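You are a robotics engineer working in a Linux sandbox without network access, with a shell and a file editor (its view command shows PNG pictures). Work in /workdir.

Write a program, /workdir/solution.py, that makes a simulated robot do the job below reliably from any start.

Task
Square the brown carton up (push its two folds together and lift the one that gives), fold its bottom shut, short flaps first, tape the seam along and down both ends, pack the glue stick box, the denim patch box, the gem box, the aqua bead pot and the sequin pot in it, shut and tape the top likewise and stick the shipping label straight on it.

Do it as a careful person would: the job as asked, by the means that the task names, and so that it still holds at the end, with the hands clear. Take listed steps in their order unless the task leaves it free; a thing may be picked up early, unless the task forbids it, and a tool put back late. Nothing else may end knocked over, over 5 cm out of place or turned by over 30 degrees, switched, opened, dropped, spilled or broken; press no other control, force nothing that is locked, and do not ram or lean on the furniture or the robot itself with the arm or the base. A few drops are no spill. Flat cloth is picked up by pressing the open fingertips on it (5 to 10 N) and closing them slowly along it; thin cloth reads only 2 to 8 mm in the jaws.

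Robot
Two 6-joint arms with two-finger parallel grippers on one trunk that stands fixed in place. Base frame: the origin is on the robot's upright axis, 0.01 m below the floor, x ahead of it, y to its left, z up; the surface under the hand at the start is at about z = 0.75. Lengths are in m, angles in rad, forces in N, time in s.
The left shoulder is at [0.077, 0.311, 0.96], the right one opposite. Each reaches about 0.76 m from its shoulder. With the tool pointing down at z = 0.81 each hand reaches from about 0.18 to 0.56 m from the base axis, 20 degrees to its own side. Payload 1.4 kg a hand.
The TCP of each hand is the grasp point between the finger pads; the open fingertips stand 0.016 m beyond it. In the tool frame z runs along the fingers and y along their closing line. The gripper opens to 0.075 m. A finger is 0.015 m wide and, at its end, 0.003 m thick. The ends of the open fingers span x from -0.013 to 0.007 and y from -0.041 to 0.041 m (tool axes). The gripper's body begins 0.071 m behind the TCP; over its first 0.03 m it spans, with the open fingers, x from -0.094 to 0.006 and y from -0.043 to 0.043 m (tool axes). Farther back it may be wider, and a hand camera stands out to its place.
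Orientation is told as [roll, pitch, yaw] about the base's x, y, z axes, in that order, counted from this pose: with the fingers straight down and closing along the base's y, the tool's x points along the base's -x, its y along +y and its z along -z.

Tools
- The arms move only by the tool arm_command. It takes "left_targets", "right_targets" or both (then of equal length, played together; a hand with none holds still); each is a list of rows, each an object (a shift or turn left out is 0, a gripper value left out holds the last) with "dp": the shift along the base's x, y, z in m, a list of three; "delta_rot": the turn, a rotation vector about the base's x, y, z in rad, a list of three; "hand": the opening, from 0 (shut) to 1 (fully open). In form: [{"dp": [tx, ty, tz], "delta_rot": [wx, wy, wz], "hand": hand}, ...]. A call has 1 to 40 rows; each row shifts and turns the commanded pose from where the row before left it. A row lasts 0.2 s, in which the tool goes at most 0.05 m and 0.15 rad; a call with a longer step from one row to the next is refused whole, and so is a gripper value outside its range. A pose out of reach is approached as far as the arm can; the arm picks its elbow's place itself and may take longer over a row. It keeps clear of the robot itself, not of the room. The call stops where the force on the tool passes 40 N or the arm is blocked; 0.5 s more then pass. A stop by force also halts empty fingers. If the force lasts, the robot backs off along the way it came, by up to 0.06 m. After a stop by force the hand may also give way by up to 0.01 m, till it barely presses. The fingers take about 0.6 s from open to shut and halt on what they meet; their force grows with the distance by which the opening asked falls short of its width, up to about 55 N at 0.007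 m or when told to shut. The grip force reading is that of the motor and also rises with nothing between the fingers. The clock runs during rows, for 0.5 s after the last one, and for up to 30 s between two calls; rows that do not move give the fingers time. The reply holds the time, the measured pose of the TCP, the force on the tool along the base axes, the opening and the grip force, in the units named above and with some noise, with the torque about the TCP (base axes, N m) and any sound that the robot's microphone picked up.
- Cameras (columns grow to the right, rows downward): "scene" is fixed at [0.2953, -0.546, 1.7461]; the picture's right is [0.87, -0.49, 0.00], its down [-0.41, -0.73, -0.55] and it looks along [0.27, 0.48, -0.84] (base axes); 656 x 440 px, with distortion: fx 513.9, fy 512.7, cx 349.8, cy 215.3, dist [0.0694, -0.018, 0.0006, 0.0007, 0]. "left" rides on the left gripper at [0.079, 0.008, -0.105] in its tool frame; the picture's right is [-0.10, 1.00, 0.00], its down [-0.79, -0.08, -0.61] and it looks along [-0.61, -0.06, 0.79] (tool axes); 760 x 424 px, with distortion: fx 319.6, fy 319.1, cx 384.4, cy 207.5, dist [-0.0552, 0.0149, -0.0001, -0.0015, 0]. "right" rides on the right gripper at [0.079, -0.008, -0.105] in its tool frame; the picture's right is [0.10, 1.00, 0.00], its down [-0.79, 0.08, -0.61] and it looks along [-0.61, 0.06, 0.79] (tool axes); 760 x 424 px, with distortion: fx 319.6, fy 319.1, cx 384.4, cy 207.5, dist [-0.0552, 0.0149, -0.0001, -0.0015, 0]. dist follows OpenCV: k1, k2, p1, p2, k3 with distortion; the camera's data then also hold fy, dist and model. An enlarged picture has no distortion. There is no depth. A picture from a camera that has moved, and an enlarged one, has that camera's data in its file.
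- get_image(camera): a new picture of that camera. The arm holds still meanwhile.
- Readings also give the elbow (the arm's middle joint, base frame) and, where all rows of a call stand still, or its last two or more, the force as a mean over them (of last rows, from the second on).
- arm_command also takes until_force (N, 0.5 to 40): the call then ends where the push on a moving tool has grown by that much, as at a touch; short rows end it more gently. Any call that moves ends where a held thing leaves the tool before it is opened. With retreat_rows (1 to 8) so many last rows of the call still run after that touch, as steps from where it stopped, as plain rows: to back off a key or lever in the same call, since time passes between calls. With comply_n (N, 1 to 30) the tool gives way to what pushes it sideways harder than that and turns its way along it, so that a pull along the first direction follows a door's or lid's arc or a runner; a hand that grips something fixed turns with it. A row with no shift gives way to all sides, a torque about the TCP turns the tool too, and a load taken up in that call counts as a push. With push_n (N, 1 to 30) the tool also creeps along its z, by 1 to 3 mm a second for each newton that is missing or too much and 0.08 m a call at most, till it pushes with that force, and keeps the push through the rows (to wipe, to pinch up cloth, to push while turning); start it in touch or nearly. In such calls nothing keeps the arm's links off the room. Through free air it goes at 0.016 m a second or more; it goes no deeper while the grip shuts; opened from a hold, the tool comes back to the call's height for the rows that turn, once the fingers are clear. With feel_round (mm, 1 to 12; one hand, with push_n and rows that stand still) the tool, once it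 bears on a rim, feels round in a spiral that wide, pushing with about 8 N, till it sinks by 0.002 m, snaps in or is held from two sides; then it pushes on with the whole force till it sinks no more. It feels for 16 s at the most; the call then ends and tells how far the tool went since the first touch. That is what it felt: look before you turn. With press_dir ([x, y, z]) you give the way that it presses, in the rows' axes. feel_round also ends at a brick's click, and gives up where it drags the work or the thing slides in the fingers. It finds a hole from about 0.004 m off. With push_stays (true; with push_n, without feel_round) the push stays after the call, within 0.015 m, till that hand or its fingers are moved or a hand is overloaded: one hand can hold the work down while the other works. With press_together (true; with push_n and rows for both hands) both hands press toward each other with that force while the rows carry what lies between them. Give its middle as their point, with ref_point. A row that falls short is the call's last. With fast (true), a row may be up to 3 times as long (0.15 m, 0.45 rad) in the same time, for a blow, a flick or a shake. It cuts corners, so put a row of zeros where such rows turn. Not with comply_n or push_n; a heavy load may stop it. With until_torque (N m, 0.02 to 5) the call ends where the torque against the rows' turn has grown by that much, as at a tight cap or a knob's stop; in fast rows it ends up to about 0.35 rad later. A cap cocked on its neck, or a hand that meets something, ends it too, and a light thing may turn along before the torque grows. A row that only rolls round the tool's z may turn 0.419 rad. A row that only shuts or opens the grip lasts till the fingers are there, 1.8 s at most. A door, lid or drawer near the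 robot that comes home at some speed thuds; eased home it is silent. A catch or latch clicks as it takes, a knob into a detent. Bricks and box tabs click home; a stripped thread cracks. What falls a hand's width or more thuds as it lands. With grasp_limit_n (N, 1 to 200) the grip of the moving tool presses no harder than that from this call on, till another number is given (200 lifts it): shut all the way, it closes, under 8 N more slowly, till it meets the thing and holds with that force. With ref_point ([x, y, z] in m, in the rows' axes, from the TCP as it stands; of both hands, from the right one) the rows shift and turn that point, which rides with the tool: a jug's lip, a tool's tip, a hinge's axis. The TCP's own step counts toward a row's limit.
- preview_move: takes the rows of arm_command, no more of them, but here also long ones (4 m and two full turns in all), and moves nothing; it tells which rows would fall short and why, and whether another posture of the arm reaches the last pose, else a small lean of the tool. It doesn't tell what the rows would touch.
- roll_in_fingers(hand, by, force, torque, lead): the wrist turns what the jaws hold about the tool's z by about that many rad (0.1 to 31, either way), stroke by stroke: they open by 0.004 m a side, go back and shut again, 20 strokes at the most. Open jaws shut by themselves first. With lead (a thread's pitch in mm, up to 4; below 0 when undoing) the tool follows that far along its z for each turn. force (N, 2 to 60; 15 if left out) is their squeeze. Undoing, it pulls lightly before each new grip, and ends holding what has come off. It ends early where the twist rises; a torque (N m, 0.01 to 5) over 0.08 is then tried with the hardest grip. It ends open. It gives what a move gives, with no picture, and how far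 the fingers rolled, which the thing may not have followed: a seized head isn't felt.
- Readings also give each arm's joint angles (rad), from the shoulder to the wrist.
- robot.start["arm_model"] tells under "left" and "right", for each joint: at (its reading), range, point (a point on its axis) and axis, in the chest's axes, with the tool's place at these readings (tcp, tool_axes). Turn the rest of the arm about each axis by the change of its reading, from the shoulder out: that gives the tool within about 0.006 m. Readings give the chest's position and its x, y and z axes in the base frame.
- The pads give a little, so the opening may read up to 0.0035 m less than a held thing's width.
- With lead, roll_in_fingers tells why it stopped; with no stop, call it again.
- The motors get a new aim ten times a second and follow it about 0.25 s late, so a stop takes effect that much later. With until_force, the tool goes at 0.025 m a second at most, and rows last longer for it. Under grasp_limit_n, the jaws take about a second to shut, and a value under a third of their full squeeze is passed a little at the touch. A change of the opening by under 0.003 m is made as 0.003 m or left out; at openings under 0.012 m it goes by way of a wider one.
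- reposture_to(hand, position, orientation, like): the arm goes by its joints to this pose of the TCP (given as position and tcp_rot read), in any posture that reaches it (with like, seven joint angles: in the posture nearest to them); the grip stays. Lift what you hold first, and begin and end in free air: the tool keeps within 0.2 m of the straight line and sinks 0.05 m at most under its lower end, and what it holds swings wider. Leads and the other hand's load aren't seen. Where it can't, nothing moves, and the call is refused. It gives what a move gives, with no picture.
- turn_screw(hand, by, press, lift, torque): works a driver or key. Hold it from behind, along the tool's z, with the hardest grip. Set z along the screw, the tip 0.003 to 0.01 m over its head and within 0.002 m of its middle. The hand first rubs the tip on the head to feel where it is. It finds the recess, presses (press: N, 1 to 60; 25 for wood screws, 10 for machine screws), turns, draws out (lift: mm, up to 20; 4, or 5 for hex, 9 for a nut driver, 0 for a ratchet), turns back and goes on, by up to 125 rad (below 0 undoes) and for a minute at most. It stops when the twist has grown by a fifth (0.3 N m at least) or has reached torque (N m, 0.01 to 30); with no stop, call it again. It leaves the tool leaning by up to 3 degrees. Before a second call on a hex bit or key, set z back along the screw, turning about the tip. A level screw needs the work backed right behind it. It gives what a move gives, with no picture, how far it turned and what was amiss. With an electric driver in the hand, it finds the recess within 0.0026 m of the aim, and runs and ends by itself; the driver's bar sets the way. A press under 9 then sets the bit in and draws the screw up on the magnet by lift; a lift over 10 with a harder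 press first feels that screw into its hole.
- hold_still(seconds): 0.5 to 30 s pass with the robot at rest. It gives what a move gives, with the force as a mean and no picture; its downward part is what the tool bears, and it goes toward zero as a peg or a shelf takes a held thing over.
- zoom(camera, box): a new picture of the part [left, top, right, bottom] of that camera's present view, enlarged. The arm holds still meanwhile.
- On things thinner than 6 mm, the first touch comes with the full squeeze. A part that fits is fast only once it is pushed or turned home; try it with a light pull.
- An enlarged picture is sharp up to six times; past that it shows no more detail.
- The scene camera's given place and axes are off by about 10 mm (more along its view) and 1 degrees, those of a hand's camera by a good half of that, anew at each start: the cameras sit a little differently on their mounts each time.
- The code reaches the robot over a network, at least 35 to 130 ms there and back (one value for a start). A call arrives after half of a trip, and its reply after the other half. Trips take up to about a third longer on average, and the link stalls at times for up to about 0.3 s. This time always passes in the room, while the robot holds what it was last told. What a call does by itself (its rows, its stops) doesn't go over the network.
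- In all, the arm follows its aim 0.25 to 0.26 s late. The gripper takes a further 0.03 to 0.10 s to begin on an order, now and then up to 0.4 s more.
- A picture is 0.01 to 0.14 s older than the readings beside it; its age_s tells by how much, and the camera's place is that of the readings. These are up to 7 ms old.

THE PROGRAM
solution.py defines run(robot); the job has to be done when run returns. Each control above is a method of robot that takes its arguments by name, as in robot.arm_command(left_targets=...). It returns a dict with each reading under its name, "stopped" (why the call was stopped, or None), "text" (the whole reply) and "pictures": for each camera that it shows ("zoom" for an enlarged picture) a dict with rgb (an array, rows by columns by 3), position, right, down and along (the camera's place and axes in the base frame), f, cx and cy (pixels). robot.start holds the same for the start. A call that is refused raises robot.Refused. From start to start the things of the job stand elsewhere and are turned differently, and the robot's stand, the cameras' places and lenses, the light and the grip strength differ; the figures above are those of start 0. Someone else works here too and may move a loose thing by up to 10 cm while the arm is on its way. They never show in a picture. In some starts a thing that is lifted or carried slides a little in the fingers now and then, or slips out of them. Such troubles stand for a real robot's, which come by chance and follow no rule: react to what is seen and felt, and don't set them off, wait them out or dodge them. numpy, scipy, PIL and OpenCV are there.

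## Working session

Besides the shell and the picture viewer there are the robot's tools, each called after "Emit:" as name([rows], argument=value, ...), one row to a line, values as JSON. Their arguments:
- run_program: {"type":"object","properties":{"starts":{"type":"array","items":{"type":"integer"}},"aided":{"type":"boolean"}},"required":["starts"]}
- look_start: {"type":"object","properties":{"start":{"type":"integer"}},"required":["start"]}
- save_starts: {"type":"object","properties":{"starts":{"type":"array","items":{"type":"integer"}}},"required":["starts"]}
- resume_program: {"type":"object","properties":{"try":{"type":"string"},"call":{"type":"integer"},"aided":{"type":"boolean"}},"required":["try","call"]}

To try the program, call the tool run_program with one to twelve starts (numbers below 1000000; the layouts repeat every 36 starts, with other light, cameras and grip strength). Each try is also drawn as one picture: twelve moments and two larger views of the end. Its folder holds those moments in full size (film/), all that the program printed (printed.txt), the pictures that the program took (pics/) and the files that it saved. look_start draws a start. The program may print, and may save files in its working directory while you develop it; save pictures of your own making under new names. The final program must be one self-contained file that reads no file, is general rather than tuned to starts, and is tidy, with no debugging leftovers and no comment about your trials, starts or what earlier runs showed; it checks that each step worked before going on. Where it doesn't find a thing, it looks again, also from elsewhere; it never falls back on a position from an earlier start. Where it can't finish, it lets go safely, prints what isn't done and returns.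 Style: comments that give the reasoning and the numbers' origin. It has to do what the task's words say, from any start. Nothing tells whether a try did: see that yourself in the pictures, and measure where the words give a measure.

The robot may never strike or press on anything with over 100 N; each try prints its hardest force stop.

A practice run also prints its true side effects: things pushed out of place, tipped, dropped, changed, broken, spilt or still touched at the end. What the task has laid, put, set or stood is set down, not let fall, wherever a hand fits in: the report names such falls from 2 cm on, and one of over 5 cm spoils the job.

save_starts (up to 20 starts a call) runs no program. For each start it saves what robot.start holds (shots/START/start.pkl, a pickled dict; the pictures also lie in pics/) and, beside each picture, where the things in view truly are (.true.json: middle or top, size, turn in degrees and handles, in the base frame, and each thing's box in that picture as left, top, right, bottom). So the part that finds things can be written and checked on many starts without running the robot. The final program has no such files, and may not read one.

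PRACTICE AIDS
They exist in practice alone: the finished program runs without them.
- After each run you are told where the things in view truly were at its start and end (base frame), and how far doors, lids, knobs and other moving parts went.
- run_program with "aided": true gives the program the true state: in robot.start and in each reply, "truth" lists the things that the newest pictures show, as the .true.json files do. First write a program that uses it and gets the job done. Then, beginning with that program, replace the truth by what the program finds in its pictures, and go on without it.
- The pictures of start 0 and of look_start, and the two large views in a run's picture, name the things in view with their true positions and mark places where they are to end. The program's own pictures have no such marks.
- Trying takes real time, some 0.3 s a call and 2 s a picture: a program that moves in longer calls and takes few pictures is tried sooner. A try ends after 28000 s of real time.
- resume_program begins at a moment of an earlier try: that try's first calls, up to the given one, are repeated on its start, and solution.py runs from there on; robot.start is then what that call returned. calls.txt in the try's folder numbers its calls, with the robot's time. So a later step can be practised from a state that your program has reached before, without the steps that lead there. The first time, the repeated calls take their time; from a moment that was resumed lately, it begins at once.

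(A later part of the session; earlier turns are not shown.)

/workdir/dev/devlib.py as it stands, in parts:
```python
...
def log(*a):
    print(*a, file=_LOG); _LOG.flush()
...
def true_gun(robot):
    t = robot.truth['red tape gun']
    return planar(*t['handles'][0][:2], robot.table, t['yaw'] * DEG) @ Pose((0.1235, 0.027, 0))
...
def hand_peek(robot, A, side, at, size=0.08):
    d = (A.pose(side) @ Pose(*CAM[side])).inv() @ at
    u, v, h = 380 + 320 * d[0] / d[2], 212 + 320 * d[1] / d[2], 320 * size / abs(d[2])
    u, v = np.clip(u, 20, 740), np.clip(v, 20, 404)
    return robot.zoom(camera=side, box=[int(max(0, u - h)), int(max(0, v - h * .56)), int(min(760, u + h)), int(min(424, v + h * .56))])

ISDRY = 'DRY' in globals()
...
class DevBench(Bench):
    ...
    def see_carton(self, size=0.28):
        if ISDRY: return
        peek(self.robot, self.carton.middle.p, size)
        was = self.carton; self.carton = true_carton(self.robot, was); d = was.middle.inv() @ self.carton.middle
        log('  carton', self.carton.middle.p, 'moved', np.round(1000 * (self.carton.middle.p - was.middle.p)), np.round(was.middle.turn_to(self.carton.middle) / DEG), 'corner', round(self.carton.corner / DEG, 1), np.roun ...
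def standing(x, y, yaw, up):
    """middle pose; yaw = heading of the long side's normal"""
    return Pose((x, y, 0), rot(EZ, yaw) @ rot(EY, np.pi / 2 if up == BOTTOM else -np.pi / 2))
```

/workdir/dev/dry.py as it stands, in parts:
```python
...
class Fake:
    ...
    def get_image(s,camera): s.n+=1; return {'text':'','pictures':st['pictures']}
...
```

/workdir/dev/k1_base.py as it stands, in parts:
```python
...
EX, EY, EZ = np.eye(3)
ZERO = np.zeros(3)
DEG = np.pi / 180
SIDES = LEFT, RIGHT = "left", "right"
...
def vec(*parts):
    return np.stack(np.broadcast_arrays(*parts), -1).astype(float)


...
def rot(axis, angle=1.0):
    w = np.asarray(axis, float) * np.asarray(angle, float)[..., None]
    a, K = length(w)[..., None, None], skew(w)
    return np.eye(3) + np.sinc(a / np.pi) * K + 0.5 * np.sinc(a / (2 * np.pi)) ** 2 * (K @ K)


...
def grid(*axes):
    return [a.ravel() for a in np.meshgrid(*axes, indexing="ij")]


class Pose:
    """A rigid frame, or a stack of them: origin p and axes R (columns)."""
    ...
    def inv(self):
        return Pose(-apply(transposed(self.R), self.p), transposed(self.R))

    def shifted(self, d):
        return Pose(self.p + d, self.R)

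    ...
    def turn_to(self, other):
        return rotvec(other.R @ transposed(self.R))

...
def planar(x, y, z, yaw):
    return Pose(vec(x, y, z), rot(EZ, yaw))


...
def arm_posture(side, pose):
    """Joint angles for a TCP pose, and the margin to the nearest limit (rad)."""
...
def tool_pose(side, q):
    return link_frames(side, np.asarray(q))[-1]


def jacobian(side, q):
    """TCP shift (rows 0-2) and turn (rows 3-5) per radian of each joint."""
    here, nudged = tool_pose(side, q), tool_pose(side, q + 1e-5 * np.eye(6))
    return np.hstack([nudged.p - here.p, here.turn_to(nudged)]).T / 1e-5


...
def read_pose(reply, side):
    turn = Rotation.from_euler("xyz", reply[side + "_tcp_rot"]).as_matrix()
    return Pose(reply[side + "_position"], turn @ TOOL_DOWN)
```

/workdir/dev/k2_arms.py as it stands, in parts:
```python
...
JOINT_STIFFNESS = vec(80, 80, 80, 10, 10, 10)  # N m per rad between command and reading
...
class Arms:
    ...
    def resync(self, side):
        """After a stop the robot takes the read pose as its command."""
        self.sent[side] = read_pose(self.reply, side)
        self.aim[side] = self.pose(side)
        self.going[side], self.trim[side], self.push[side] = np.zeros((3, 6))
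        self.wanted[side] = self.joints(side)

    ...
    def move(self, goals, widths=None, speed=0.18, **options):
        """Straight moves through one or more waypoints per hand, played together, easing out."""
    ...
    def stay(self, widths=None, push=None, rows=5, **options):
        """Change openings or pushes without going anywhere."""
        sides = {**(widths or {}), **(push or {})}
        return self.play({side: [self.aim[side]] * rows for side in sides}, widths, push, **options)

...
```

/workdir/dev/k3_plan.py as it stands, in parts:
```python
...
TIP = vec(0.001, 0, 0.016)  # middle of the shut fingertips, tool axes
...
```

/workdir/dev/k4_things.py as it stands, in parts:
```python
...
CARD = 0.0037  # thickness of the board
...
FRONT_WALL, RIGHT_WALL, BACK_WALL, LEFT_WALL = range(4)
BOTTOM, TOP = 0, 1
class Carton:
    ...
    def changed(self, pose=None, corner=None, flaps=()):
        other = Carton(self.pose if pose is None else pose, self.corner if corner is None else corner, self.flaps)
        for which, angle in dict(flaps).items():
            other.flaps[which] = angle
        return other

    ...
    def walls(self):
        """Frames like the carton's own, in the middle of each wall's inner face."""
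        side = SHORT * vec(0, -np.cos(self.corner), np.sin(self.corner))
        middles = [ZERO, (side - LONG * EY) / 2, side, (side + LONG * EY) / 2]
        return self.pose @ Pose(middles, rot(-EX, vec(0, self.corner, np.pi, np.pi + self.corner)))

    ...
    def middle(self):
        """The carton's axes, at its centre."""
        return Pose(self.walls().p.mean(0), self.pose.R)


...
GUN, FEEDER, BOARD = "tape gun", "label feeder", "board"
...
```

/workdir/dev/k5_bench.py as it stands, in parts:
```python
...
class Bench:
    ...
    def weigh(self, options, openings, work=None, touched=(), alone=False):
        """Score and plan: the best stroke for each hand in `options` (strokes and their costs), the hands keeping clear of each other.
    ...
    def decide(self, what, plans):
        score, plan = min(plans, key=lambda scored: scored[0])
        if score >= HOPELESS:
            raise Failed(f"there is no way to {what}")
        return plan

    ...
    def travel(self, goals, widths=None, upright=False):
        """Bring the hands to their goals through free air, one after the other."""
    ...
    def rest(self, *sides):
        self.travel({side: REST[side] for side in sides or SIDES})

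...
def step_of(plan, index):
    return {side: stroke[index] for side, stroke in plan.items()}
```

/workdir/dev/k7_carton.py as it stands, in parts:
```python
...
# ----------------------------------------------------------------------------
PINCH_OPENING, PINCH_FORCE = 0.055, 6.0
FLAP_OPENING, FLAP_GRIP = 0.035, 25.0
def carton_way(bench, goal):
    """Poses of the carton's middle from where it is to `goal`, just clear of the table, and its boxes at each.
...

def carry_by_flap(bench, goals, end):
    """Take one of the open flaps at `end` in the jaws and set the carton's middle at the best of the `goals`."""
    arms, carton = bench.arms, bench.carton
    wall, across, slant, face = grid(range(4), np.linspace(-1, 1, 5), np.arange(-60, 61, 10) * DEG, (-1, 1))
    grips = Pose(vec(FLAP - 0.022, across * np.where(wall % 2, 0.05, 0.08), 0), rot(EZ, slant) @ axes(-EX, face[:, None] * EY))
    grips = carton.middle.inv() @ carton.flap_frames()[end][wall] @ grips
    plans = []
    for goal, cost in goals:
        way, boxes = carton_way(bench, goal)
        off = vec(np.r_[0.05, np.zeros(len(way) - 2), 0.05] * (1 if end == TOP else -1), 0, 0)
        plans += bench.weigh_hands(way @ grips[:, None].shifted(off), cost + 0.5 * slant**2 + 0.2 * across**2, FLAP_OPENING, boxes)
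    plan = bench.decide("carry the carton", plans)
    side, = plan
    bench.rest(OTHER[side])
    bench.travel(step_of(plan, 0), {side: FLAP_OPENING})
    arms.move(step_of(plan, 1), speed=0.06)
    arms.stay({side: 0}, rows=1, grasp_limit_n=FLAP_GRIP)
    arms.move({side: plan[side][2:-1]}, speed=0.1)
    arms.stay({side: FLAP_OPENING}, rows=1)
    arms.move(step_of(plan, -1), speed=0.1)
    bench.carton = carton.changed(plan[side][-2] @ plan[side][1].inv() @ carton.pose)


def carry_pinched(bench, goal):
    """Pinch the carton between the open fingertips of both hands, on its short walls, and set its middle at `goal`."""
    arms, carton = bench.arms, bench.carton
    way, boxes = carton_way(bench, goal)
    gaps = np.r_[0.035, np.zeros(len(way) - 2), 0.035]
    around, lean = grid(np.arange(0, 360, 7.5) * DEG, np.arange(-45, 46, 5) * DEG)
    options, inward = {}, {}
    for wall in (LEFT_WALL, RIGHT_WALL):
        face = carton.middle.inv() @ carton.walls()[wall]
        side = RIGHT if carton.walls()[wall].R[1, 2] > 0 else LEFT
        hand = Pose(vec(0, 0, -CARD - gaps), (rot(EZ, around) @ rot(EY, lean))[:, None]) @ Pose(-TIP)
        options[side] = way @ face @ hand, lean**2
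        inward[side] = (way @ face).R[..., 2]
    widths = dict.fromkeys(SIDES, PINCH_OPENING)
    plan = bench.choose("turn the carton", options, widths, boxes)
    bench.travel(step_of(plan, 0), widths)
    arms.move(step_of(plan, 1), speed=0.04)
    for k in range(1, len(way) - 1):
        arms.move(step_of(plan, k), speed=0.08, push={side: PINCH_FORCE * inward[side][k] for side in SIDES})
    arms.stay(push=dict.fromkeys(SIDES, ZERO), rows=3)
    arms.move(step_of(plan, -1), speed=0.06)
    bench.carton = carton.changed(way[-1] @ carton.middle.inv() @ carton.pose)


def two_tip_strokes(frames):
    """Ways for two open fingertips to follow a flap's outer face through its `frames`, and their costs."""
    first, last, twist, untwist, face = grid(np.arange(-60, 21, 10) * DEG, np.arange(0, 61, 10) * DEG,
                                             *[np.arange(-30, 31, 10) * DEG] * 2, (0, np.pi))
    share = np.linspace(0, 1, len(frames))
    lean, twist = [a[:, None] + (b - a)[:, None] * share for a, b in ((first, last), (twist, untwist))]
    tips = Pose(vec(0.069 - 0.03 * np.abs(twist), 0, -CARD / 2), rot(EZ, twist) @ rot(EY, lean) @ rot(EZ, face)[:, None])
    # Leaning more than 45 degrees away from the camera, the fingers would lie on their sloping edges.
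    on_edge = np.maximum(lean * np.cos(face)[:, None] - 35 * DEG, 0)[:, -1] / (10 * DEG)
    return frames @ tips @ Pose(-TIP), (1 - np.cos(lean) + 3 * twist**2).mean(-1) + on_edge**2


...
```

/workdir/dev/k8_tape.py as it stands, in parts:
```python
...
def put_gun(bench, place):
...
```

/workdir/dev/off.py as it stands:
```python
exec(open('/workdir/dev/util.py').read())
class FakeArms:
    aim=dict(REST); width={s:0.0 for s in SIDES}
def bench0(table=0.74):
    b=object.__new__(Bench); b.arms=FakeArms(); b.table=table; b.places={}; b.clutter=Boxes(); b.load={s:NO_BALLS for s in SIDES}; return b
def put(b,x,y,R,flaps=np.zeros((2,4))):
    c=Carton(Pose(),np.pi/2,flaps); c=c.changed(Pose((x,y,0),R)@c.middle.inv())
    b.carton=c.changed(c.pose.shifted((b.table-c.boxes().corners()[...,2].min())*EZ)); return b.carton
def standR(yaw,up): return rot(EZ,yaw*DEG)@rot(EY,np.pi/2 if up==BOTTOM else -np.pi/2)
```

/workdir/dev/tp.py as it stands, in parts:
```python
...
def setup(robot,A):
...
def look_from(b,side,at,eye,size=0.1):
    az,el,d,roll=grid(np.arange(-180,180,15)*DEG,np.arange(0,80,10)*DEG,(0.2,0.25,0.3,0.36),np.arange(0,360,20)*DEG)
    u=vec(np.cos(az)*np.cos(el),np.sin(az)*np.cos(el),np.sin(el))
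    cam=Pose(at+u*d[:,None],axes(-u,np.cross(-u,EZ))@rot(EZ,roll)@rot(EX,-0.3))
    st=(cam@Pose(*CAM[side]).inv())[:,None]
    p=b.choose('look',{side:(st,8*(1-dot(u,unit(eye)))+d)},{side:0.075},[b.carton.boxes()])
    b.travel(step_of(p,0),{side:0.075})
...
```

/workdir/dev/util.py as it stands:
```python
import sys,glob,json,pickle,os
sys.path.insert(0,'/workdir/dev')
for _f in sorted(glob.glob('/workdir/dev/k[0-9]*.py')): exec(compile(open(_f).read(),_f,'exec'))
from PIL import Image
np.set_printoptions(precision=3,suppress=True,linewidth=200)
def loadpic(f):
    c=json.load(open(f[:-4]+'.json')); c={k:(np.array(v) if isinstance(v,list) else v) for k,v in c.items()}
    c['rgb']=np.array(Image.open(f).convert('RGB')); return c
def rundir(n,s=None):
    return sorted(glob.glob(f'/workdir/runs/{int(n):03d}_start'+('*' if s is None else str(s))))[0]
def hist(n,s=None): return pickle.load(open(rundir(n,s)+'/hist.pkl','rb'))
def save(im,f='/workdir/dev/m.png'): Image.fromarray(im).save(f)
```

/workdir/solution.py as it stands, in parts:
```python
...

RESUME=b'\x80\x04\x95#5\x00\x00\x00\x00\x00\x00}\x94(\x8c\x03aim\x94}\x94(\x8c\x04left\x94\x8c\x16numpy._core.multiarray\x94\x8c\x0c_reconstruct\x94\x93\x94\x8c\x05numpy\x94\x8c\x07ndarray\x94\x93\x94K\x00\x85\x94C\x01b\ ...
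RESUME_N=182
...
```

View /workdir/dev/m.png

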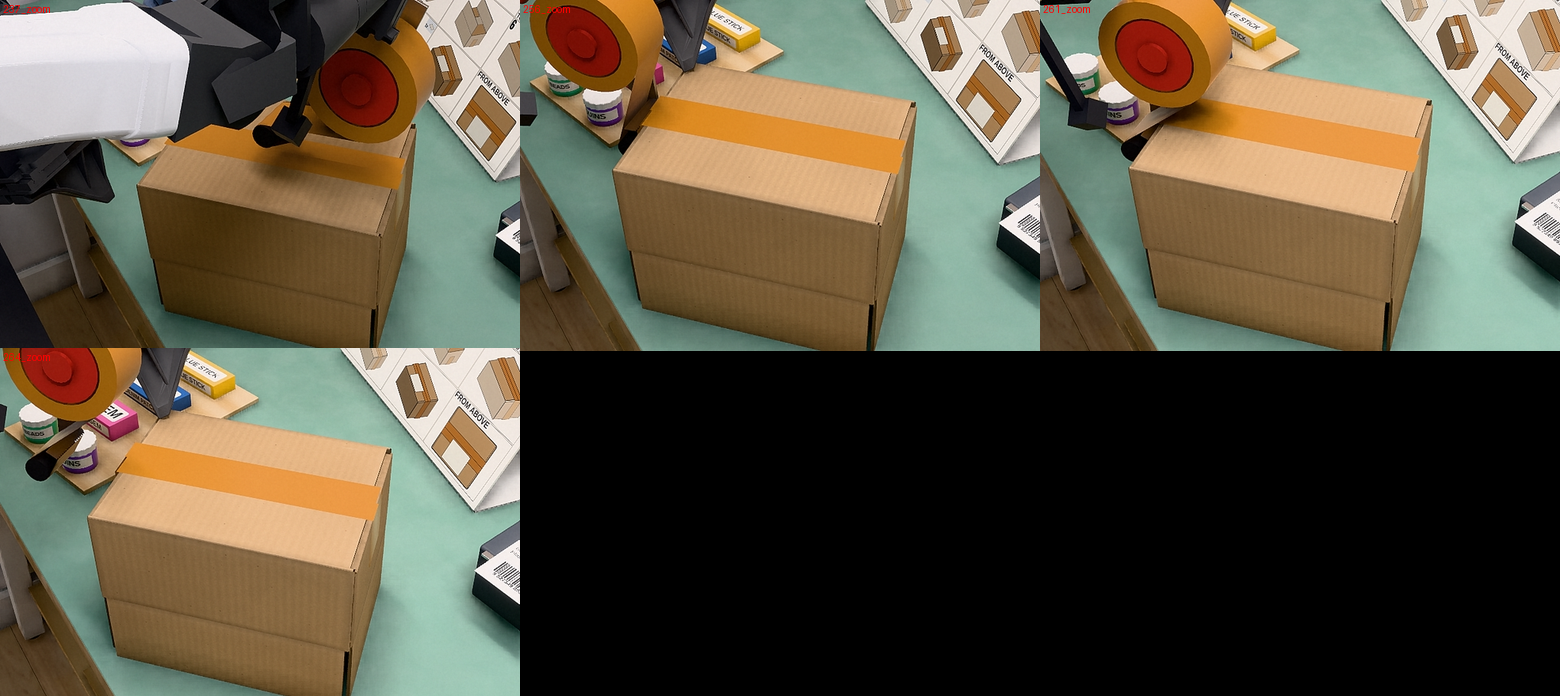

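```bash
cd /workdir
cat > dev/e8.py <<'E'
def experiment(robot, A):
    b,lid,go=setup(robot,A)
    pin=A.aim[LEFT]
    def inspect():
        go(E+0.03,0.04,-12,speed=0.1); go(-0.05,0.05,20,speed=0.1)
        A.stay(push={LEFT:ZERO},rows=2); A.move({LEFT:pin.shifted(0.04*EZ)})
        look_from(b,LEFT,lid@(H,0,-0.03),lid.R@(1,-0.3,0.3)); hand_peek(robot,A,LEFT,lid@(H,0,-0.04),0.15)
    inspect()
    b.travel({LEFT:pin.shifted(0.04*EZ)},{LEFT:0}); A.move({LEFT:pin.shifted(lid.R@(-0.01,0.003,0))},speed=0.05); A.stay(push={LEFT:-12*EZ})
    go(E+0.01,0.04,-45,speed=0.1); go(E+0.008,-0.014,-48); go(E,-0.014,-48)
    for z in (-0.014,-0.022,-0.03,-0.038,-0.046,-0.054,-0.062,-0.07,-0.08): go(E,z,-48,-4.5)
    go(E+0.01,-0.08,-48)
    inspect()
E
dev/B tp.py,e8.py 28 045 212
```

```text
resume 045_start28 212
> look scores [0.27]
>     left margin 0.8 z[ 0.08 -0.77 -0.63] cam[-0.56  0.49 -0.67] -> z[ 0.08 -0.77 -0.63] cam[-0.56  0.49 -0.67]
> look scores [0.27]
>     left margin 0.8 z[ 0.08 -0.77 -0.63] cam[-0.56  0.49 -0.67] -> z[ 0.08 -0.77 -0.63] cam[-0.56  0.49 -0.67]
dry calls 28 worst margin (np.float64(0.428), 26, 'left', array([0.411, 0.056, 1.015]))
```

Emit:
resume_program(try="045_start28", call=212, aided=true)

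```text
start 28: the program ran to its end; ended at 663 s after 28 calls; force stops 0; side effects: order tape gun is still touched; picture: runs/046_start28/film.png
truly, at the start (base frame, m): brown carton middle [0.493, 0.022, 0.75], turned -91.0 degrees; glue stick box middle [0.617, 0.331, 0.768], turned -80.0 degrees; brown carton inside top [0.449, 0.023, 0.836], turned -91.0 degrees; denim patch box middle [0.538, 0.317, 0.767], turned -80.0 degrees; gem box middle [0.458, 0.303, 0.769], turned -80.0 degrees; aqua bead pot middle [0.373, 0.334, 0.775], turned -80.0 degrees; sequin pot middle [0.389, 0.245, 0.775], turned -80.0 degrees; shipping label middle [0.673, -0.267, 0.823], turned -87.0 degrees; brown carton back bottom flap middle [0.396, -0.145, 0.76], turned to 0.0 degrees (shut 90.0, open 0.0); brown carton front bottom flap middle [0.4, 0.024, 0.75], turned to 0.0 degrees (shut 90.0, open 0.0); brown carton right bottom flap middle [0.399, -0.181, 0.753], turned to -0.0 degrees (shut 90.0, open 0.0); brown carton left bottom flap middle [0.404, 0.059, 0.757], turned to 0.0 degrees (shut 90.0, open 0.0); brown carton back wall middle [0.49, -0.147, 0.76], turned to 178.0 degrees (shut 90.0, open 0.0); brown carton right wall middle [0.489, -0.183, 0.753], turned to 2.0 degrees (shut 90.0, open 0.0); brown carton left wall middle [0.494, 0.057, 0.757], turned to 2.0 degrees (shut 90.0, open 0.0); brown carton back top flap middle [0.583, -0.15, 0.76], turned to 0.0 degrees (shut 90.0, open 0.0)
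truly, at the end (base frame, m): brown carton middle [0.365, -0.154, 0.884], turned -52.0 degrees; glue stick box middle [0.617, 0.332, 0.768], turned -80.0 degrees; brown carton inside top [0.433, -0.1, 0.929], turned -52.0 degrees; denim patch box middle [0.539, 0.325, 0.767], turned -82.0 degrees; gem box middle [0.458, 0.304, 0.769], turned -80.0 degrees; aqua bead pot middle [0.373, 0.335, 0.775], turned -80.0 degrees; sequin pot middle [0.389, 0.246, 0.775], turned -80.0 degrees; shipping label middle [0.673, -0.267, 0.823], turned -87.0 degrees; red tape gun middle [0.521, -0.194, 1.126], turned 126.0 degrees; brown carton left wall middle [0.357, -0.003, 0.884], turned to 90.8 degrees (shut 90.0, open 0.0); brown carton left bottom flap middle [0.384, -0.037, 0.931], turned to 90.0 degrees (shut 90.0, open 0.0); brown carton left top flap middle [0.357, -0.003, 0.795], turned to -0.0 degrees (shut 90.0, open 0.0); brown carton back bottom flap middle [0.466, -0.071, 0.935], turned to 90.2 degrees (shut 90.0, open 0.0); brown carton front bottom flap middle [0.399, -0.127, 0.935], turned to 90.1 degrees (shut 90.0, open 0.0); brown carton back wall middle [0.5, -0.044, 0.884], turned to 89.2 degrees (shut 90.0, open 0.0); brown carton back top flap middle [0.499, -0.044, 0.791], turned to 0.6 degrees (shut 90.0, open 0.0)
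truly, parts that move: brown carton back bottom flap turns from 90 (shut) to 0 (open) degrees: 0 at the start, 0 to 90.2 on the way, 90.2 at the end; brown carton front bottom flap turns from 90 (shut) to 0 (open) degrees: 0 at the start, 0 to 90.2 on the way, 90.1 at the end; brown carton right bottom flap turns from 90 (shut) to 0 (open) degrees: -0 at the start, -0 to 90 on the way, 90 at the end; brown carton left bottom flap turns from 90 (shut) to 0 (open) degrees: 0 at the start, 0 to 90 on the way, 90 at the end; brown carton back wall turns from 90 (shut) to 0 (open) degrees: 178 at the start, 89.1 to 178 on the way, 89.2 at the end; brown carton right wall turns from 90 (shut) to 0 (open) degrees: 2 at the start, 2 to 90.8 on the way, 90.8 at the end; brown carton left wall turns from 90 (shut) to 0 (open) degrees: 2 at the start, 2 to 90.9 on the way, 90.8 at the end; brown carton back top flap turns from 90 (shut) to 0 (open) degrees: 0 at the start, 0 to 1.3 on the way, 0.6 at the end
```

```bash
cd /workdir && G='^>|carton|Trace|Fail|!! [^h]' dev/L "" 3 520 | sed -E 's/, 0.884.*//'
```

```text
runs/046_start28
> cmd 166 40 -12 0 0 roller [166. 4. 38.] axis [1. 1.] lean -12 None C[0.365, -0.151
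> cmd -50 50 20 0 0 roller [-53. 2. 44.] axis [0. 0.] lean 20 None C[0.364, -0.151
> look scores [0.27]
> left margin 0.8 z[0.08 -0.77 -0.63] cam[-0.56 0.49 -0.67] -> z[0.08 -0.77 -0.63] cam[-0.56 0.49 -0.67]
#222 | R[0.283 0.106 1.136] e[2 -3 -3] r[0 1 0] F[-1 -9 -8] w21.8 !! right hand out of reach, approached as far as the arm can: row 22 (row 22: the arm would meet the other arm; short by 0.004 m and 0.017 rad)
> cmd 146 40 -45 0 0 roller [145. 0. 39.] axis [-0. 0.] lean -45 None C[0.365, -0.153
#223 | R[0.283 0.105 1.141] e[6 -9 63] r[3 3 0] F[-1 -9 -7] w21.8 !! right hand out of reach, approached as far as the arm can: row 1 (row 1: the arm would meet the other arm; short by 0.041 m and 0.122 rad)
> cmd 144 -14 -48 0 0 roller [145. -1. 40.] axis [-0. -0.] lean -44 None C[0.365, -0.153
#224 | R[0.287 0.101 1.15 ] e[5 -6 71] r[2 -1 -2] F[2 -3 -2] w21.8 !! right hand out of reach, approached as far as the arm can: row 3 (row 3: the arm would meet the other arm; short by 0.008 m and 0.017 rad) / the left forearm leant on something, up to 5 N
> cmd 136 -14 -48 0 0 roller [134. -6. 52.] axis [2. -3.] lean -47 None C[0.365, -0.153
#225 | R[0.297 0.086 1.107] e[15 -21 29] r[-2 -7 -5] F[-1 0 0] w21.8 !! the left forearm leant on something, up to 6 N
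> cmd 136 -14 -48 -4.5 0 roller [96. 0. 26.] axis [5. -5.] lean -54 None C[0.365, -0.153
> cmd 136 -22 -48 -4.5 0 roller [95. 1. 18.] axis [5. -4.] lean -54 None C[0.365, -0.153
> cmd 136 -30 -48 -4.5 0 roller [94. 1. 13.] axis [5. -5.] lean -54 None C[0.365, -0.153
> cmd 136 -38 -48 -4.5 0 roller [91. -0. 14.] axis [5. -6.] lean -55 None C[0.365, -0.153
> cmd 136 -46 -48 -4.5 0 roller [87. -1. 14.] axis [5. -6.] lean -56 None C[0.365, -0.153
> cmd 136 -54 -48 -4.5 0 roller [84. -2. 15.] axis [5. -7.] lean -57 rip C[0.365, -0.153
> cmd 136 -62 -48 -4.5 0 roller [82. -3. 16.] axis [5. -8.] lean -58 rip C[0.365, -0.153
> cmd 136 -70 -48 -4.5 0 roller [79. -5. 16.] axis [5. -9.] lean -59 None C[0.365, -0.153
> cmd 136 -80 -48 -4.5 0 roller [76. -7. 16.] axis [4. -10.] lean -61 None C[0.365, -0.153
> cmd 146 -80 -48 0 0 roller [167. -36. -32.] axis [-2. -10.] lean -46 rip C[0.365, -0.153
> cmd 166 40 -12 0 0 roller [180. -25. 76.] axis [5. -6.] lean -10 snap C[0.365, -0.153
> cmd -50 50 20 0 0 roller [-39. -22. 87.] axis [7. -2.] lean 23 None C[0.365, -0.153
> look scores [0.27]
> left margin 0.8 z[0.08 -0.77 -0.63] cam[-0.56 0.49 -0.67] -> z[0.08 -0.77 -0.63] cam[-0.56 0.49 -0.67]
```

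View /workdir/dev/m.png

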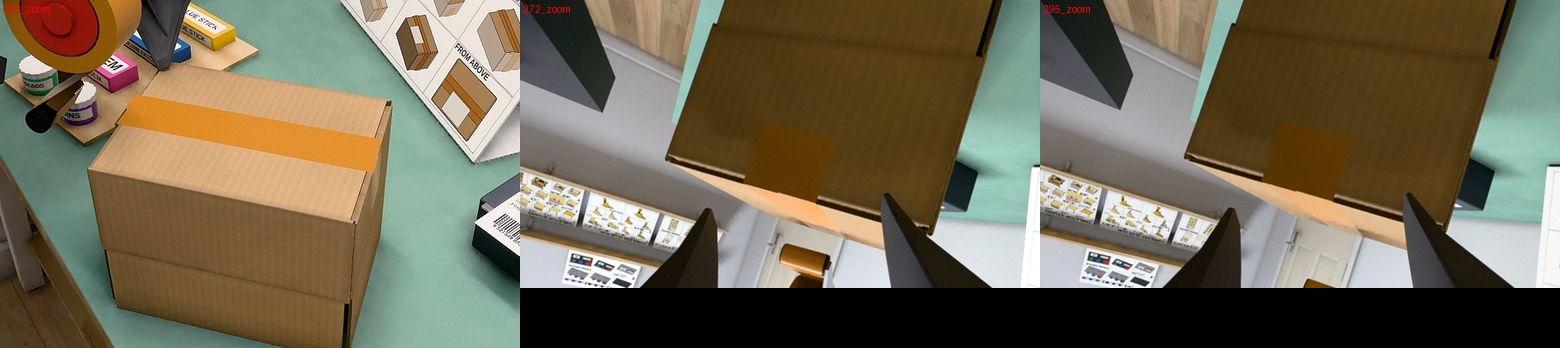

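```bash
cd /workdir && python3 - <<'E'
s=open('dev/k7_carton.py').read()
i=s.index('def carry_pinched'); j=s.index('def two_tip_strokes')
s=s[:i]+'''def plan_pinch(bench, goal):
    carton = bench.carton
    way, boxes = carton_way(bench, goal)
    gaps = np.r_[0.035, np.zeros(len(way) - 2), 0.035]
    around, lean = grid(np.arange(0, 360, 7.5) * DEG, np.arange(-50, 41, 5) * DEG)
    options, inward = {}, {}
    for wall in (LEFT_WALL, RIGHT_WALL):
        face = carton.middle.inv() @ carton.walls()[wall]
        side = RIGHT if carton.walls()[wall].R[1, 2] > 0 else LEFT
        hand = Pose(vec(-0.005, 0, -CARD - gaps), (rot(EZ, around) @ rot(EY, lean))[:, None]) @ Pose(-TIP)
        options[side] = way @ face @ hand, lean**2
        inward[side] = (way @ face).R[..., 2]
    score, plan = bench.weigh(options, dict.fromkeys(SIDES, PINCH_OPENING), boxes)
    return score, (plan, way, inward)


def carry_pinched(bench, goal):
    """Pinch the carton between the open fingertips of both hands, on its short walls, and set its middle at `goal`."""
    arms, carton = bench.arms, bench.carton
    score, (plan, way, inward) = plan_pinch(bench, goal)
    bench.decide("turn the carton", [(score, plan)])
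    bench.travel(step_of(plan, 0), dict.fromkeys(SIDES, PINCH_OPENING))
    arms.move(step_of(plan, 1), speed=0.04)
    for k in range(1, len(way) - 1):
        arms.move(step_of(plan, k), speed=0.08, push={side: PINCH_FORCE * inward[side][k] for side in SIDES})
    arms.stay(push=dict.fromkeys(SIDES, ZERO), rows=3)
    arms.move(step_of(plan, -1), speed=0.06)
    bench.carton = carton.changed(way[-1] @ carton.middle.inv() @ carton.pose)


'''+s[j:]
s=s.replace("PINCH_OPENING, PINCH_FORCE = 0.055, 6.0","PINCH_OPENING, PINCH_FORCE = 0.055, 5.0")
open('dev/k7_carton.py','w').write(s)
E
cat > dev/t1.py <<'E'
exec(open('/workdir/dev/off.py').read())
b=bench0(); fl=[[np.pi/2]*4,[0]*4]
for x,y in ((0.43,-0.1),(0.43,-0.03),(0.47,-0.05),(0.39,-0.03)):
  for yaw in (0,20,30,40,50):
    c=put(b,x,y,standR(yaw,BOTTOM),fl); row=[]
    for tipping in (0,90,-90):
        res=[(plan_pinch(b,Pose((gx,gy,0),rot(EZ,gyaw*DEG)@rot(EY,tipping*DEG)@standR(0,BOTTOM)))[0],gx,gyaw) for gx,gy in ((0.36,-0.03),(0.42,-0.03),(0.48,-0.03)) for gyaw in ((0,) if tipping==0 else (-20,0,20,40))]
        row.append('%5.1f x%.2f yaw%3d'%min(res))
    print(x,y,yaw,' | '.join(row))
E
time python3 dev/t1.py
```

```text
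0.43 -0.1 0   0.2 x0.42 yaw  0 |   0.3 x0.36 yaw  0 |   1.2 x0.48 yaw 20
0.43 -0.1 20   0.4 x0.36 yaw  0 |   0.6 x0.36 yaw  0 |  40.1 x0.48 yaw 20
0.43 -0.1 30   0.7 x0.36 yaw  0 |   0.8 x0.36 yaw  0 |  40.1 x0.42 yaw  0
0.43 -0.1 40   1.0 x0.42 yaw  0 |   1.1 x0.36 yaw  0 |  40.1 x0.42 yaw  0
0.43 -0.1 50  40.1 x0.48 yaw  0 |  40.1 x0.36 yaw 20 |  40.4 x0.48 yaw  0
0.43 -0.03 0   0.1 x0.42 yaw  0 |   0.3 x0.36 yaw  0 |   0.3 x0.48 yaw  0
0.43 -0.03 20   0.3 x0.36 yaw  0 |   0.9 x0.36 yaw 20 |   4.2 x0.48 yaw 20
0.43 -0.03 30   0.4 x0.36 yaw  0 |   1.1 x0.36 yaw 20 |  40.1 x0.42 yaw  0
0.43 -0.03 40   0.8 x0.42 yaw  0 |   1.1 x0.36 yaw  0 |  40.1 x0.36 yaw  0
0.43 -0.03 50  40.4 x0.36 yaw  0 |  40.4 x0.42 yaw 40 |  40.4 x0.48 yaw  0
0.47 -0.05 0   0.1 x0.36 yaw  0 |   0.3 x0.36 yaw  0 |   0.8 x0.48 yaw  0
0.47 -0.05 20   0.4 x0.36 yaw  0 |   0.4 x0.36 yaw  0 |  40.1 x0.42 yaw  0
0.47 -0.05 30   0.6 x0.36 yaw  0 |   0.7 x0.36 yaw  0 |  40.1 x0.48 yaw 20
0.47 -0.05 40   0.9 x0.48 yaw  0 |   1.0 x0.36 yaw  0 |  40.1 x0.42 yaw  0
0.47 -0.05 50  40.1 x0.48 yaw  0 |  40.1 x0.48 yaw 40 |  40.1 x0.42 yaw  0
0.39 -0.03 0   0.1 x0.42 yaw  0 |   0.3 x0.36 yaw  0 |   0.3 x0.48 yaw  0
0.39 -0.03 20   0.3 x0.36 yaw  0 |   1.0 x0.36 yaw 20 |   2.1 x0.48 yaw 20
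0.39 -0.03 30   0.5 x0.36 yaw  0 |   1.2 x0.36 yaw 20 |  40.1 x0.42 yaw  0
0.39 -0.03 40   1.0 x0.36 yaw  0 |   1.3 x0.36 yaw  0 |  40.4 x0.48 yaw  0
0.39 -0.03 50   1.2 x0.42 yaw  0 |   1.4 x0.36 yaw  0 |  40.5 x0.48 yaw-20
real	0m39.843s
user	0m37.229s
sys	0m1.933s
```

```bash
cd /workdir && cat > dev/t1.py <<'E'
exec(open('/workdir/dev/util.py').read())
for h in hist(46):
    if 'right_position' in h and h['n']>=221:
        P=read_pose(h,RIGHT); S=Pose(*h['sent'][RIGHT]); q=arm_posture(RIGHT,P)[0]
        tau=JOINT_STIFFNESS*(arm_posture(RIGHT,S)[0]-q); W=np.linalg.solve(jacobian(RIGHT,q).T,tau)
        print(h['n'],h['stopped'],np.round((S.p-P.p)*1000),np.round(P.turn_to(S)/DEG),'pred',np.round(-W[:3]),'read',np.round(h['right_ft_force']),np.round(-W[3:],1),h['right_moment'])
E
python3 dev/t1.py
```

```text
221 None [ 4.  1. 40.] [ 1. -7.  0.] pred [-16.   1. -12.] read [-10.   2.  -8.] [ 0.9 -1.9 -2.1] [-0.09, 0.08, -0.14]
222 None [-2.  6. 36.] [ 4. -4. -1.] pred [  1. -21. -10.] read [-1. -9. -8.] [ 1.4 -0.3  3.5] [0.19, 0.26, 0.12]
223 None [ -7.   8. -49.] [-2. -5. -1.] pred [12.  6. 61.] read [-1. -9. -7.] [-11.4  18.3   0.7] [0.18, 0.25, 0.09]
224 None [ -5.   4. -55.] [-1. -2.  1.] pred [ 9. 20. 58.] read [ 2. -3. -2.] [-10.2  16.1  -1.8] [0.11, 0.13, 0.23]
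225 None [  8.  -7. -26.] [-6.  1. -3.] pred [-4. -8.  2.] read [-1.  0. -0.] [ 0.2 -0.2  1.3] [0.25, 0.27, 0.08]
226 None [  8.  -6. -25.] [-5.  1. -3.] pred [-4. -8.  3.] read [-1.  1. -0.] [0.1 0.1 1.4] [0.24, 0.26, 0.13]
227 None [  8.  -6. -27.] [-5.  2. -3.] pred [-4. -8.  4.] read [-1.  2.  1.] [0.  0.  1.3] [0.18, 0.26, 0.06]
228 None [  8.  -5. -33.] [-5.  3. -3.] pred [ -5. -10.   5.] read [-1. -0.  3.] [-0.1 -0.1  1.5] [-0.02, 0.16, 0.07]
229 None [  7.  -5. -39.] [-5.  4. -3.] pred [-5. -8.  6.] read [-0.  1.  4.] [-0.3 -0.4  1.2] [-0.25, 0.08, 0.04]
230 None [  7.  -4. -45.] [-5.  5. -3.] pred [ -5. -11.   8.] read [-0.  0.  5.] [-0.6 -0.2  1.6] [-0.38, 0.01, -0.09]
231 None [  8.  -4. -51.] [-4.  6. -3.] pred [ -6. -10.   8.] read [-2.  0.  7.] [-0.6 -0.6  1.3] [-0.56, -0.09, -0.17]
232 None [  7.  -5. -56.] [-4.  7. -3.] pred [ -6. -10.  10.] read [-1.  0.  8.] [-1.  -0.4  1.2] [-0.76, -0.18, -0.14]
233 None [  8.  -5. -62.] [-3.  9. -3.] pred [ -6. -12.  12.] read [-1.  1.  9.] [-1.2 -0.5  1.5] [-1.0, -0.28, -0.21]
234 None [  0.   1. -23.] [-3.  4. -0.] pred [-1. -0. -3.] read [ 1. -2. -2.] [ 1.1 -2.4 -0.4] [0.39, 0.07, 0.03]
235 None [ -1. -13.  15.] [ 1. -1.  4.] pred [-10.  31.   2.] read [ -1.   1. -10.] [-0.5 -0.4 -6.7] [0.23, -0.01, -0.13]
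236 None [ 4. -4.  8.] [-4. -7.  7.] pred [-29.  16.  -6.] read [-8.  2. -9.] [ 0.3 -0.8 -6.9] [-0.1, 0.03, -0.11]
237 None [ 5. -4.  8.] [-4. -7.  6.] pred [-28.  16.  -6.] read [-8.  2. -9.] [ 0.3 -0.7 -6.8] [-0.12, 0.08, -0.08]
238 None [ 5. -4.  8.] [-4. -7.  6.] pred [-28.  16.  -6.] read [-9.  2. -8.] [ 0.3 -0.7 -6.8] [-0.12, 0.07, -0.1]
239 None [ 5. -4.  8.] [-4. -7.  6.] pred [-28.  16.  -6.] read [-9.  2. -9.] [ 0.3 -0.7 -6.8] [-0.1, 0.09, -0.11]
```

```bash
cd /workdir && cat > dev/t1.py <<'E'
exec(open('/workdir/dev/util.py').read())
for run in (37,38,39,40,41,42,43,45,46):
  for side in SIDES:
    E=[]
    for h in hist(run):
      if 'right_position' in h and not h['stopped'] and 'out of reach' not in h['text']:
        P=read_pose(h,side); S=Pose(*h['sent'][side]); q=arm_posture(side,P)[0]; J=jacobian(side,q)
        tau=JOINT_STIFFNESS*(arm_posture(side,S)[0]-q); t2=-J.T@np.r_[h[side+'_ft_force'],h[side+'_moment']]
        E.append(np.r_[(t2-tau)/JOINT_STIFFNESS/DEG,1000*(tool_pose(side,q+t2/JOINT_STIFFNESS).p-S.p),np.linalg.svd(J)[1][-1]])
    E=np.array(E); print(run,side[0],len(E),'mean',np.round(E.mean(0)[:9],1),'sd',np.round(E.std(0)[:9],1),E[:,9].min().round(3))
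E
python3 dev/t1.py
```

```text
37 l 17 mean [ -0.2  -0.5  -0.2  -3.6   0.   -0.5  13.7 -12.8  11. ] sd [ 1.   1.5  1.1 10.1  1.7  1.6 39.9 17.2 24.8] 0.05
37 r 17 mean [-0.6 -0.2 -0.1 -1.  -0.6  0.   8.3 -9.9  8.6] sd [ 0.9  1.8  1.1 11.6  2.2  1.9 34.6 30.6 30. ] 0.052
38 l 27 mean [ 0.  -0.1 -0.5 -1.2 -1.   0.3  4.8 -6.5  7.2] sd [ 0.7  2.1  1.2 12.9  2.1  2.5 53.1 18.9 35.4] 0.047
38 r 27 mean [ 0.1  0.1  0.   2.   0.1 -0.1 -5.9 -3.4 -1.2] sd [ 0.7  1.   0.6  5.2  1.5  0.9 20.  10.5 10.7] 0.095
39 l 17 mean [  0.7   0.7   0.4   4.2   3.    1.2 -17.3  -8.3  -7.4] sd [ 0.4  0.9  0.6  5.2  1.2  0.9 20.5  5.8 16.9] 0.08
39 r 17 mean [-0.1 -0.1 -0.   1.4 -0.8 -0.5 -0.4  1.3 -3. ] sd [ 0.2  0.7  0.4  4.4  1.3  0.6 16.6  5.1 15.2] 0.14
40 l 8 mean [  0.1   0.5   0.3   2.8   0.4   0.7 -12.7   6.9  -4.1] sd [0.2 0.2 0.3 1.3 0.5 0.5 6.5 3.7 1.5] 0.105
40 r 8 mean [-0.  -0.4 -0.4 -4.3 -2.8  0.8 -3.4  7.5 22. ] sd [ 0.3  0.5  0.3  3.   2.1  0.6  4.1  6.9 14.2] 0.14
41 l 15 mean [-0.1  0.1  0.2  1.6  0.6  0.5 -6.4  5.8 -1.7] sd [0.2 0.2 0.2 0.8 0.5 0.3 4.7 2.  1.8] 0.106
41 r 15 mean [-0.2 -0.4 -0.3 -1.  -2.1  0.5 -2.5  4.1  9.8] sd [ 0.2  0.9  0.3  5.4  1.9  0.7  4.   5.7 32.2] 0.162
42 l 17 mean [  0.4   1.3   0.2   6.2   0.6  -0.4 -19.2 -16.6  -3.5] sd [ 0.4  0.5  0.5  4.   0.5  1.4 15.3  9.7  2.1] 0.047
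42 r 17 mean [ -0.3  -0.5   1.3   0.2   2.   -0.4  -6.4 -10.6  -2.9] sd [ 1.7  1.2  1.1  5.1 13.   1.6 16.4 47.1 24.3] 0.038
43 l 10 mean [-1.  -0.2 -0.1 -1.9 -3.4  0.7 10.   8.7  7.9] sd [1.1 1.  0.4 3.3 2.1 1.9 7.7 8.8 6.7] 0.047
43 r 10 mean [ -0.7   0.2   0.6   2.4   6.8  -1.3   3.  -26.6 -13.2] sd [ 0.9  0.8  0.2  3.1  8.   1.9  8.8 28.3 16.8] 0.086
45 l 26 mean [-0.8  0.   0.4 -7.6  0.2  1.4 30.5 -4.5 -1.4] sd [ 0.6  1.1  1.   6.6  1.1  0.7 26.  15.2 14. ] 0.091
45 r 26 mean [-0.1 -0.5  0.1 -0.4  1.2 -0.2 -0.5 -6.8  5.9] sd [ 0.5  0.7  0.4  4.4  4.3  1.4  9.7 11.9 22.5] 0.159
46 l 23 mean [-0.2  0.4  1.3 -3.6 -0.5  1.6  7.6 -3.7 -6.5] sd [ 0.6  0.9  0.9  5.4  1.1  0.5 24.7  4.3 10.2] 0.1
46 r 23 mean [  0.2  -1.9  -0.2  -4.8   5.   -1.6   1.2 -12.5  35.9] sd [ 1.1  1.5  0.9  2.5  6.3  2.2  7.3 13.  21.3] 0.147
```

```bash
cd /workdir && cat > dev/e8.py <<'E'
def experiment(robot, A):
    b=DevBench(robot,A)
    if not ISDRY:
        rep=A.reply; A.resync(RIGHT)
        A.reply=robot.reposture_to(hand=RIGHT,position=rep['right_position'],orientation=rep['right_tcp_rot'],like=rep['right_joint angles'])
    else: A.sent[RIGHT]=robot._r.P[RIGHT]
    A.move({RIGHT:A.aim[RIGHT].shifted((0,-0.05,0))}); A.move({RIGHT:A.aim[RIGHT].shifted((-0.02,0.03,0.03))})
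    b.rest(LEFT)
    put_gun(b,planar(0.39,-0.45,robot.table,-110*DEG)@Pose((0.085,0.027,0)))
    robot.get_image(camera=RIGHT); log('gun',true_gun(robot).p-b.places[GUN].p,(true_gun(robot).yaw-b.places[GUN].yaw)/DEG)
    b.rest(RIGHT); b.see_carton()
    for k,x in enumerate((0.43,0.39,0.39)):
        carry_pinched(b,Pose((x,-0.04,0),rot(EY,k*np.pi/2)@standing(0,0,0,BOTTOM).R)); b.see_carton(0.3)
E
dev/B tp.py,e8.py 28 046 240
```

```text
resume 046_start28 240
> turn the carton scores [0.84]
>     left margin 0.22 z[ 0.56 -0.79 -0.25] cam[-0.36  0.04 -0.93] -> z[-0.05 -0.97 -0.25] cam[-0.25  0.26 -0.93]
>     right margin 0.23 z[ 0.14  0.95 -0.29] cam[-0.94  0.22  0.25] -> z[ 0.7   0.65 -0.29] cam[-0.6   0.76  0.25]
> turn the carton scores [0.68]
>     left margin 0.35 z[ 0.44 -0.86 -0.25] cam[ 0.74  0.51 -0.43] -> z[-0.25 -0.86 -0.44] cam[-0.43  0.51 -0.74]
>     right margin 0.25 z[ 0.47  0.87 -0.13] cam[-0.84  0.49  0.22] -> z[-0.13  0.87 -0.47] cam[0.22 0.49 0.84]
> turn the carton scores [10.18]
>     left margin 0.16 z[ 0.56 -0.76 -0.33] cam[ 0.66  0.65 -0.37] -> z[-0.33 -0.76 -0.56] cam[-0.37  0.65 -0.66]
>     right margin 0.31 z[ 0.61  0.71 -0.34] cam[-0.61  0.7   0.36] -> z[-0.34  0.71 -0.61] cam[0.36 0.7  0.61]
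dry calls 46 worst margin (np.float64(0.132), 20, 'left', array([0.421, 0.098, 0.899]))
```

```bash
cd /workdir && python3 - <<'E'
s=open('dev/k7_carton.py').read()
s=s.replace('''def carry_by_flap(bench, goals, end):
    """Take one of the open flaps at `end` in the jaws and set the carton's middle at the best of the `goals`."""
    arms, carton = bench.arms, bench.carton
''','''def flap_carries(bench, goals, end):
    carton = bench.carton
''').replace('''    plan = bench.decide("carry the carton", plans)
''','''    return plans


def carry_by_flap(bench, goals, end):
    """Take one of the open flaps at `end` in the jaws and set the carton's middle at the best of the `goals`."""
    arms, carton = bench.arms, bench.carton
    plan = bench.decide("carry the carton", flap_carries(bench, goals, end))
''')
open('dev/k7_carton.py','w').write(s)
E
cat > dev/t1.py <<'E'
exec(open('/workdir/dev/off.py').read())
b=bench0(); fl=[[np.pi/2]*4,[0]*4]
for tipping in (90,-90):
 for x in (0.33,0.37,0.41,0.45,0.49):
  row=[]
  for yaw in (-30,0,30):
    R=rot(EZ,yaw*DEG)@rot(EY,tipping*DEG)@standR(0,BOTTOM)
    put(b,0.44 if tipping>0 else 0.39,-0.03,standR(0,BOTTOM),fl); s0=plan_pinch(b,Pose((x,-0.03,0),R))[0]
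    put(b,x,-0.03,R,fl)
    res=[(min(p[0] for p in flap_carries(b,[(Pose((0.41,-0.03,0),standR(gy,TOP)),0)],TOP)),gy) for gy in range(0,360,30)]
    s2=min(plan_pinch(b,Pose((gx,-0.03,0),rot(EY,np.pi)@standR(0,BOTTOM)))[0] for gx in (0.35,0.42,0.49))
    row.append('%5.1f: '%s0+'flap %4.1f yaw%3d'%min(res)+' direct %4.1f pinch %4.1f'%(res[0][0],s2))
  print(tipping,x,' | '.join(row))
E
time python3 dev/t1.py
```

```text
90 0.33   4.9: flap  1.9 yaw240 direct  7.5 pinch 40.6 |   0.3: flap  0.5 yaw 90 direct 40.0 pinch  2.3 |  41.6: flap  1.9 yaw 90 direct  4.2 pinch 40.8
90 0.37  40.2: flap  1.9 yaw240 direct  7.2 pinch 40.6 |   0.3: flap  0.4 yaw 90 direct 40.0 pinch  0.8 |  40.2: flap  1.5 yaw  0 direct  1.5 pinch 12.8
90 0.41  40.2: flap  0.8 yaw240 direct  1.5 pinch 40.6 |   0.3: flap  0.4 yaw 90 direct 40.0 pinch  0.7 |  40.1: flap  1.0 yaw  0 direct  1.0 pinch  5.6
90 0.45  40.2: flap  0.3 yaw240 direct  0.6 pinch  5.1 |   0.3: flap  1.0 yaw210 direct 40.0 pinch  0.7 |  40.1: flap  0.4 yaw 90 direct  0.7 pinch  1.8
90 0.49  40.2: flap  0.2 yaw240 direct  0.6 pinch  2.5 |   0.4: flap  0.4 yaw120 direct 40.0 pinch  0.7 |  40.1: flap  0.2 yaw 60 direct  0.4 pinch  1.1
-90 0.33  40.2: flap  1.9 yaw  0 direct  1.9 pinch 10.5 |   1.0: flap 40.0 yaw  0 direct 40.0 pinch  0.7 |  40.4: flap  1.6 yaw  0 direct  1.6 pinch 48.5
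-90 0.37  40.2: flap 12.2 yaw  0 direct 12.2 pinch 40.4 |   0.4: flap 40.0 yaw  0 direct 40.0 pinch  0.7 |  40.4: flap  2.2 yaw  0 direct  2.2 pinch 40.4
-90 0.41  40.3: flap 12.3 yaw240 direct 12.3 pinch 40.4 |   0.3: flap 40.0 yaw  0 direct 40.0 pinch  0.7 |  40.4: flap  2.4 yaw  0 direct  2.4 pinch 40.4
-90 0.45  40.4: flap 12.4 yaw240 direct 12.4 pinch 40.4 |   0.3: flap 40.0 yaw  0 direct 40.0 pinch  1.3 |   3.8: flap  2.6 yaw  0 direct  2.6 pinch 40.4
-90 0.49  40.4: flap 40.0 yaw  0 direct 40.0 pinch 40.4 |   0.3: flap 40.0 yaw  0 direct 40.0 pinch  4.5 |   1.8: flap  2.7 yaw  0 direct  2.7 pinch 40.4
real	0m15.809s
user	0m15.342s
sys	0m0.445s
```

```bash
cd /workdir && python3 - <<'E'
s=open('dev/e8.py').read()
s=s.replace("(0.43,0.39,0.39)","(0.44,0.42)")+"    carry_by_flap(b,[(standing(0.41,-0.05,y*DEG,TOP),0) for y in range(0,360,15)],TOP); b.see_carton(0.3)\n"
open('dev/e8.py','w').write(s)
E
dev/B tp.py,e8.py 28 046 240
```

```text
resume 046_start28 240
> turn the carton scores [0.84]
>     left margin 0.22 z[ 0.56 -0.79 -0.25] cam[-0.36  0.04 -0.93] -> z[-0.05 -0.97 -0.25] cam[-0.25  0.26 -0.93]
>     right margin 0.23 z[ 0.14  0.95 -0.29] cam[-0.94  0.22  0.25] -> z[ 0.7   0.65 -0.29] cam[-0.6   0.76  0.25]
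> turn the carton scores [0.59]
>     left margin 0.29 z[ 0.44 -0.86 -0.25] cam[ 0.74  0.51 -0.43] -> z[-0.25 -0.86 -0.44] cam[-0.43  0.51 -0.74]
>     right margin 0.26 z[ 0.47  0.87 -0.13] cam[-0.84  0.49  0.22] -> z[-0.13  0.87 -0.47] cam[0.22 0.49 0.84]
> carry the carton scores [1.24, 1.24, 1.24]
>     right margin 0.13 z[ 0.64  0.01 -0.77] cam[ 0.77 -0.01  0.64] -> z[ 0.74  0.19 -0.64] cam[-0.62 -0.16 -0.77]
dry calls 42 worst margin (np.float64(0.046), 36, 'right', array([ 0.436, -0.171,  1.044]))
```

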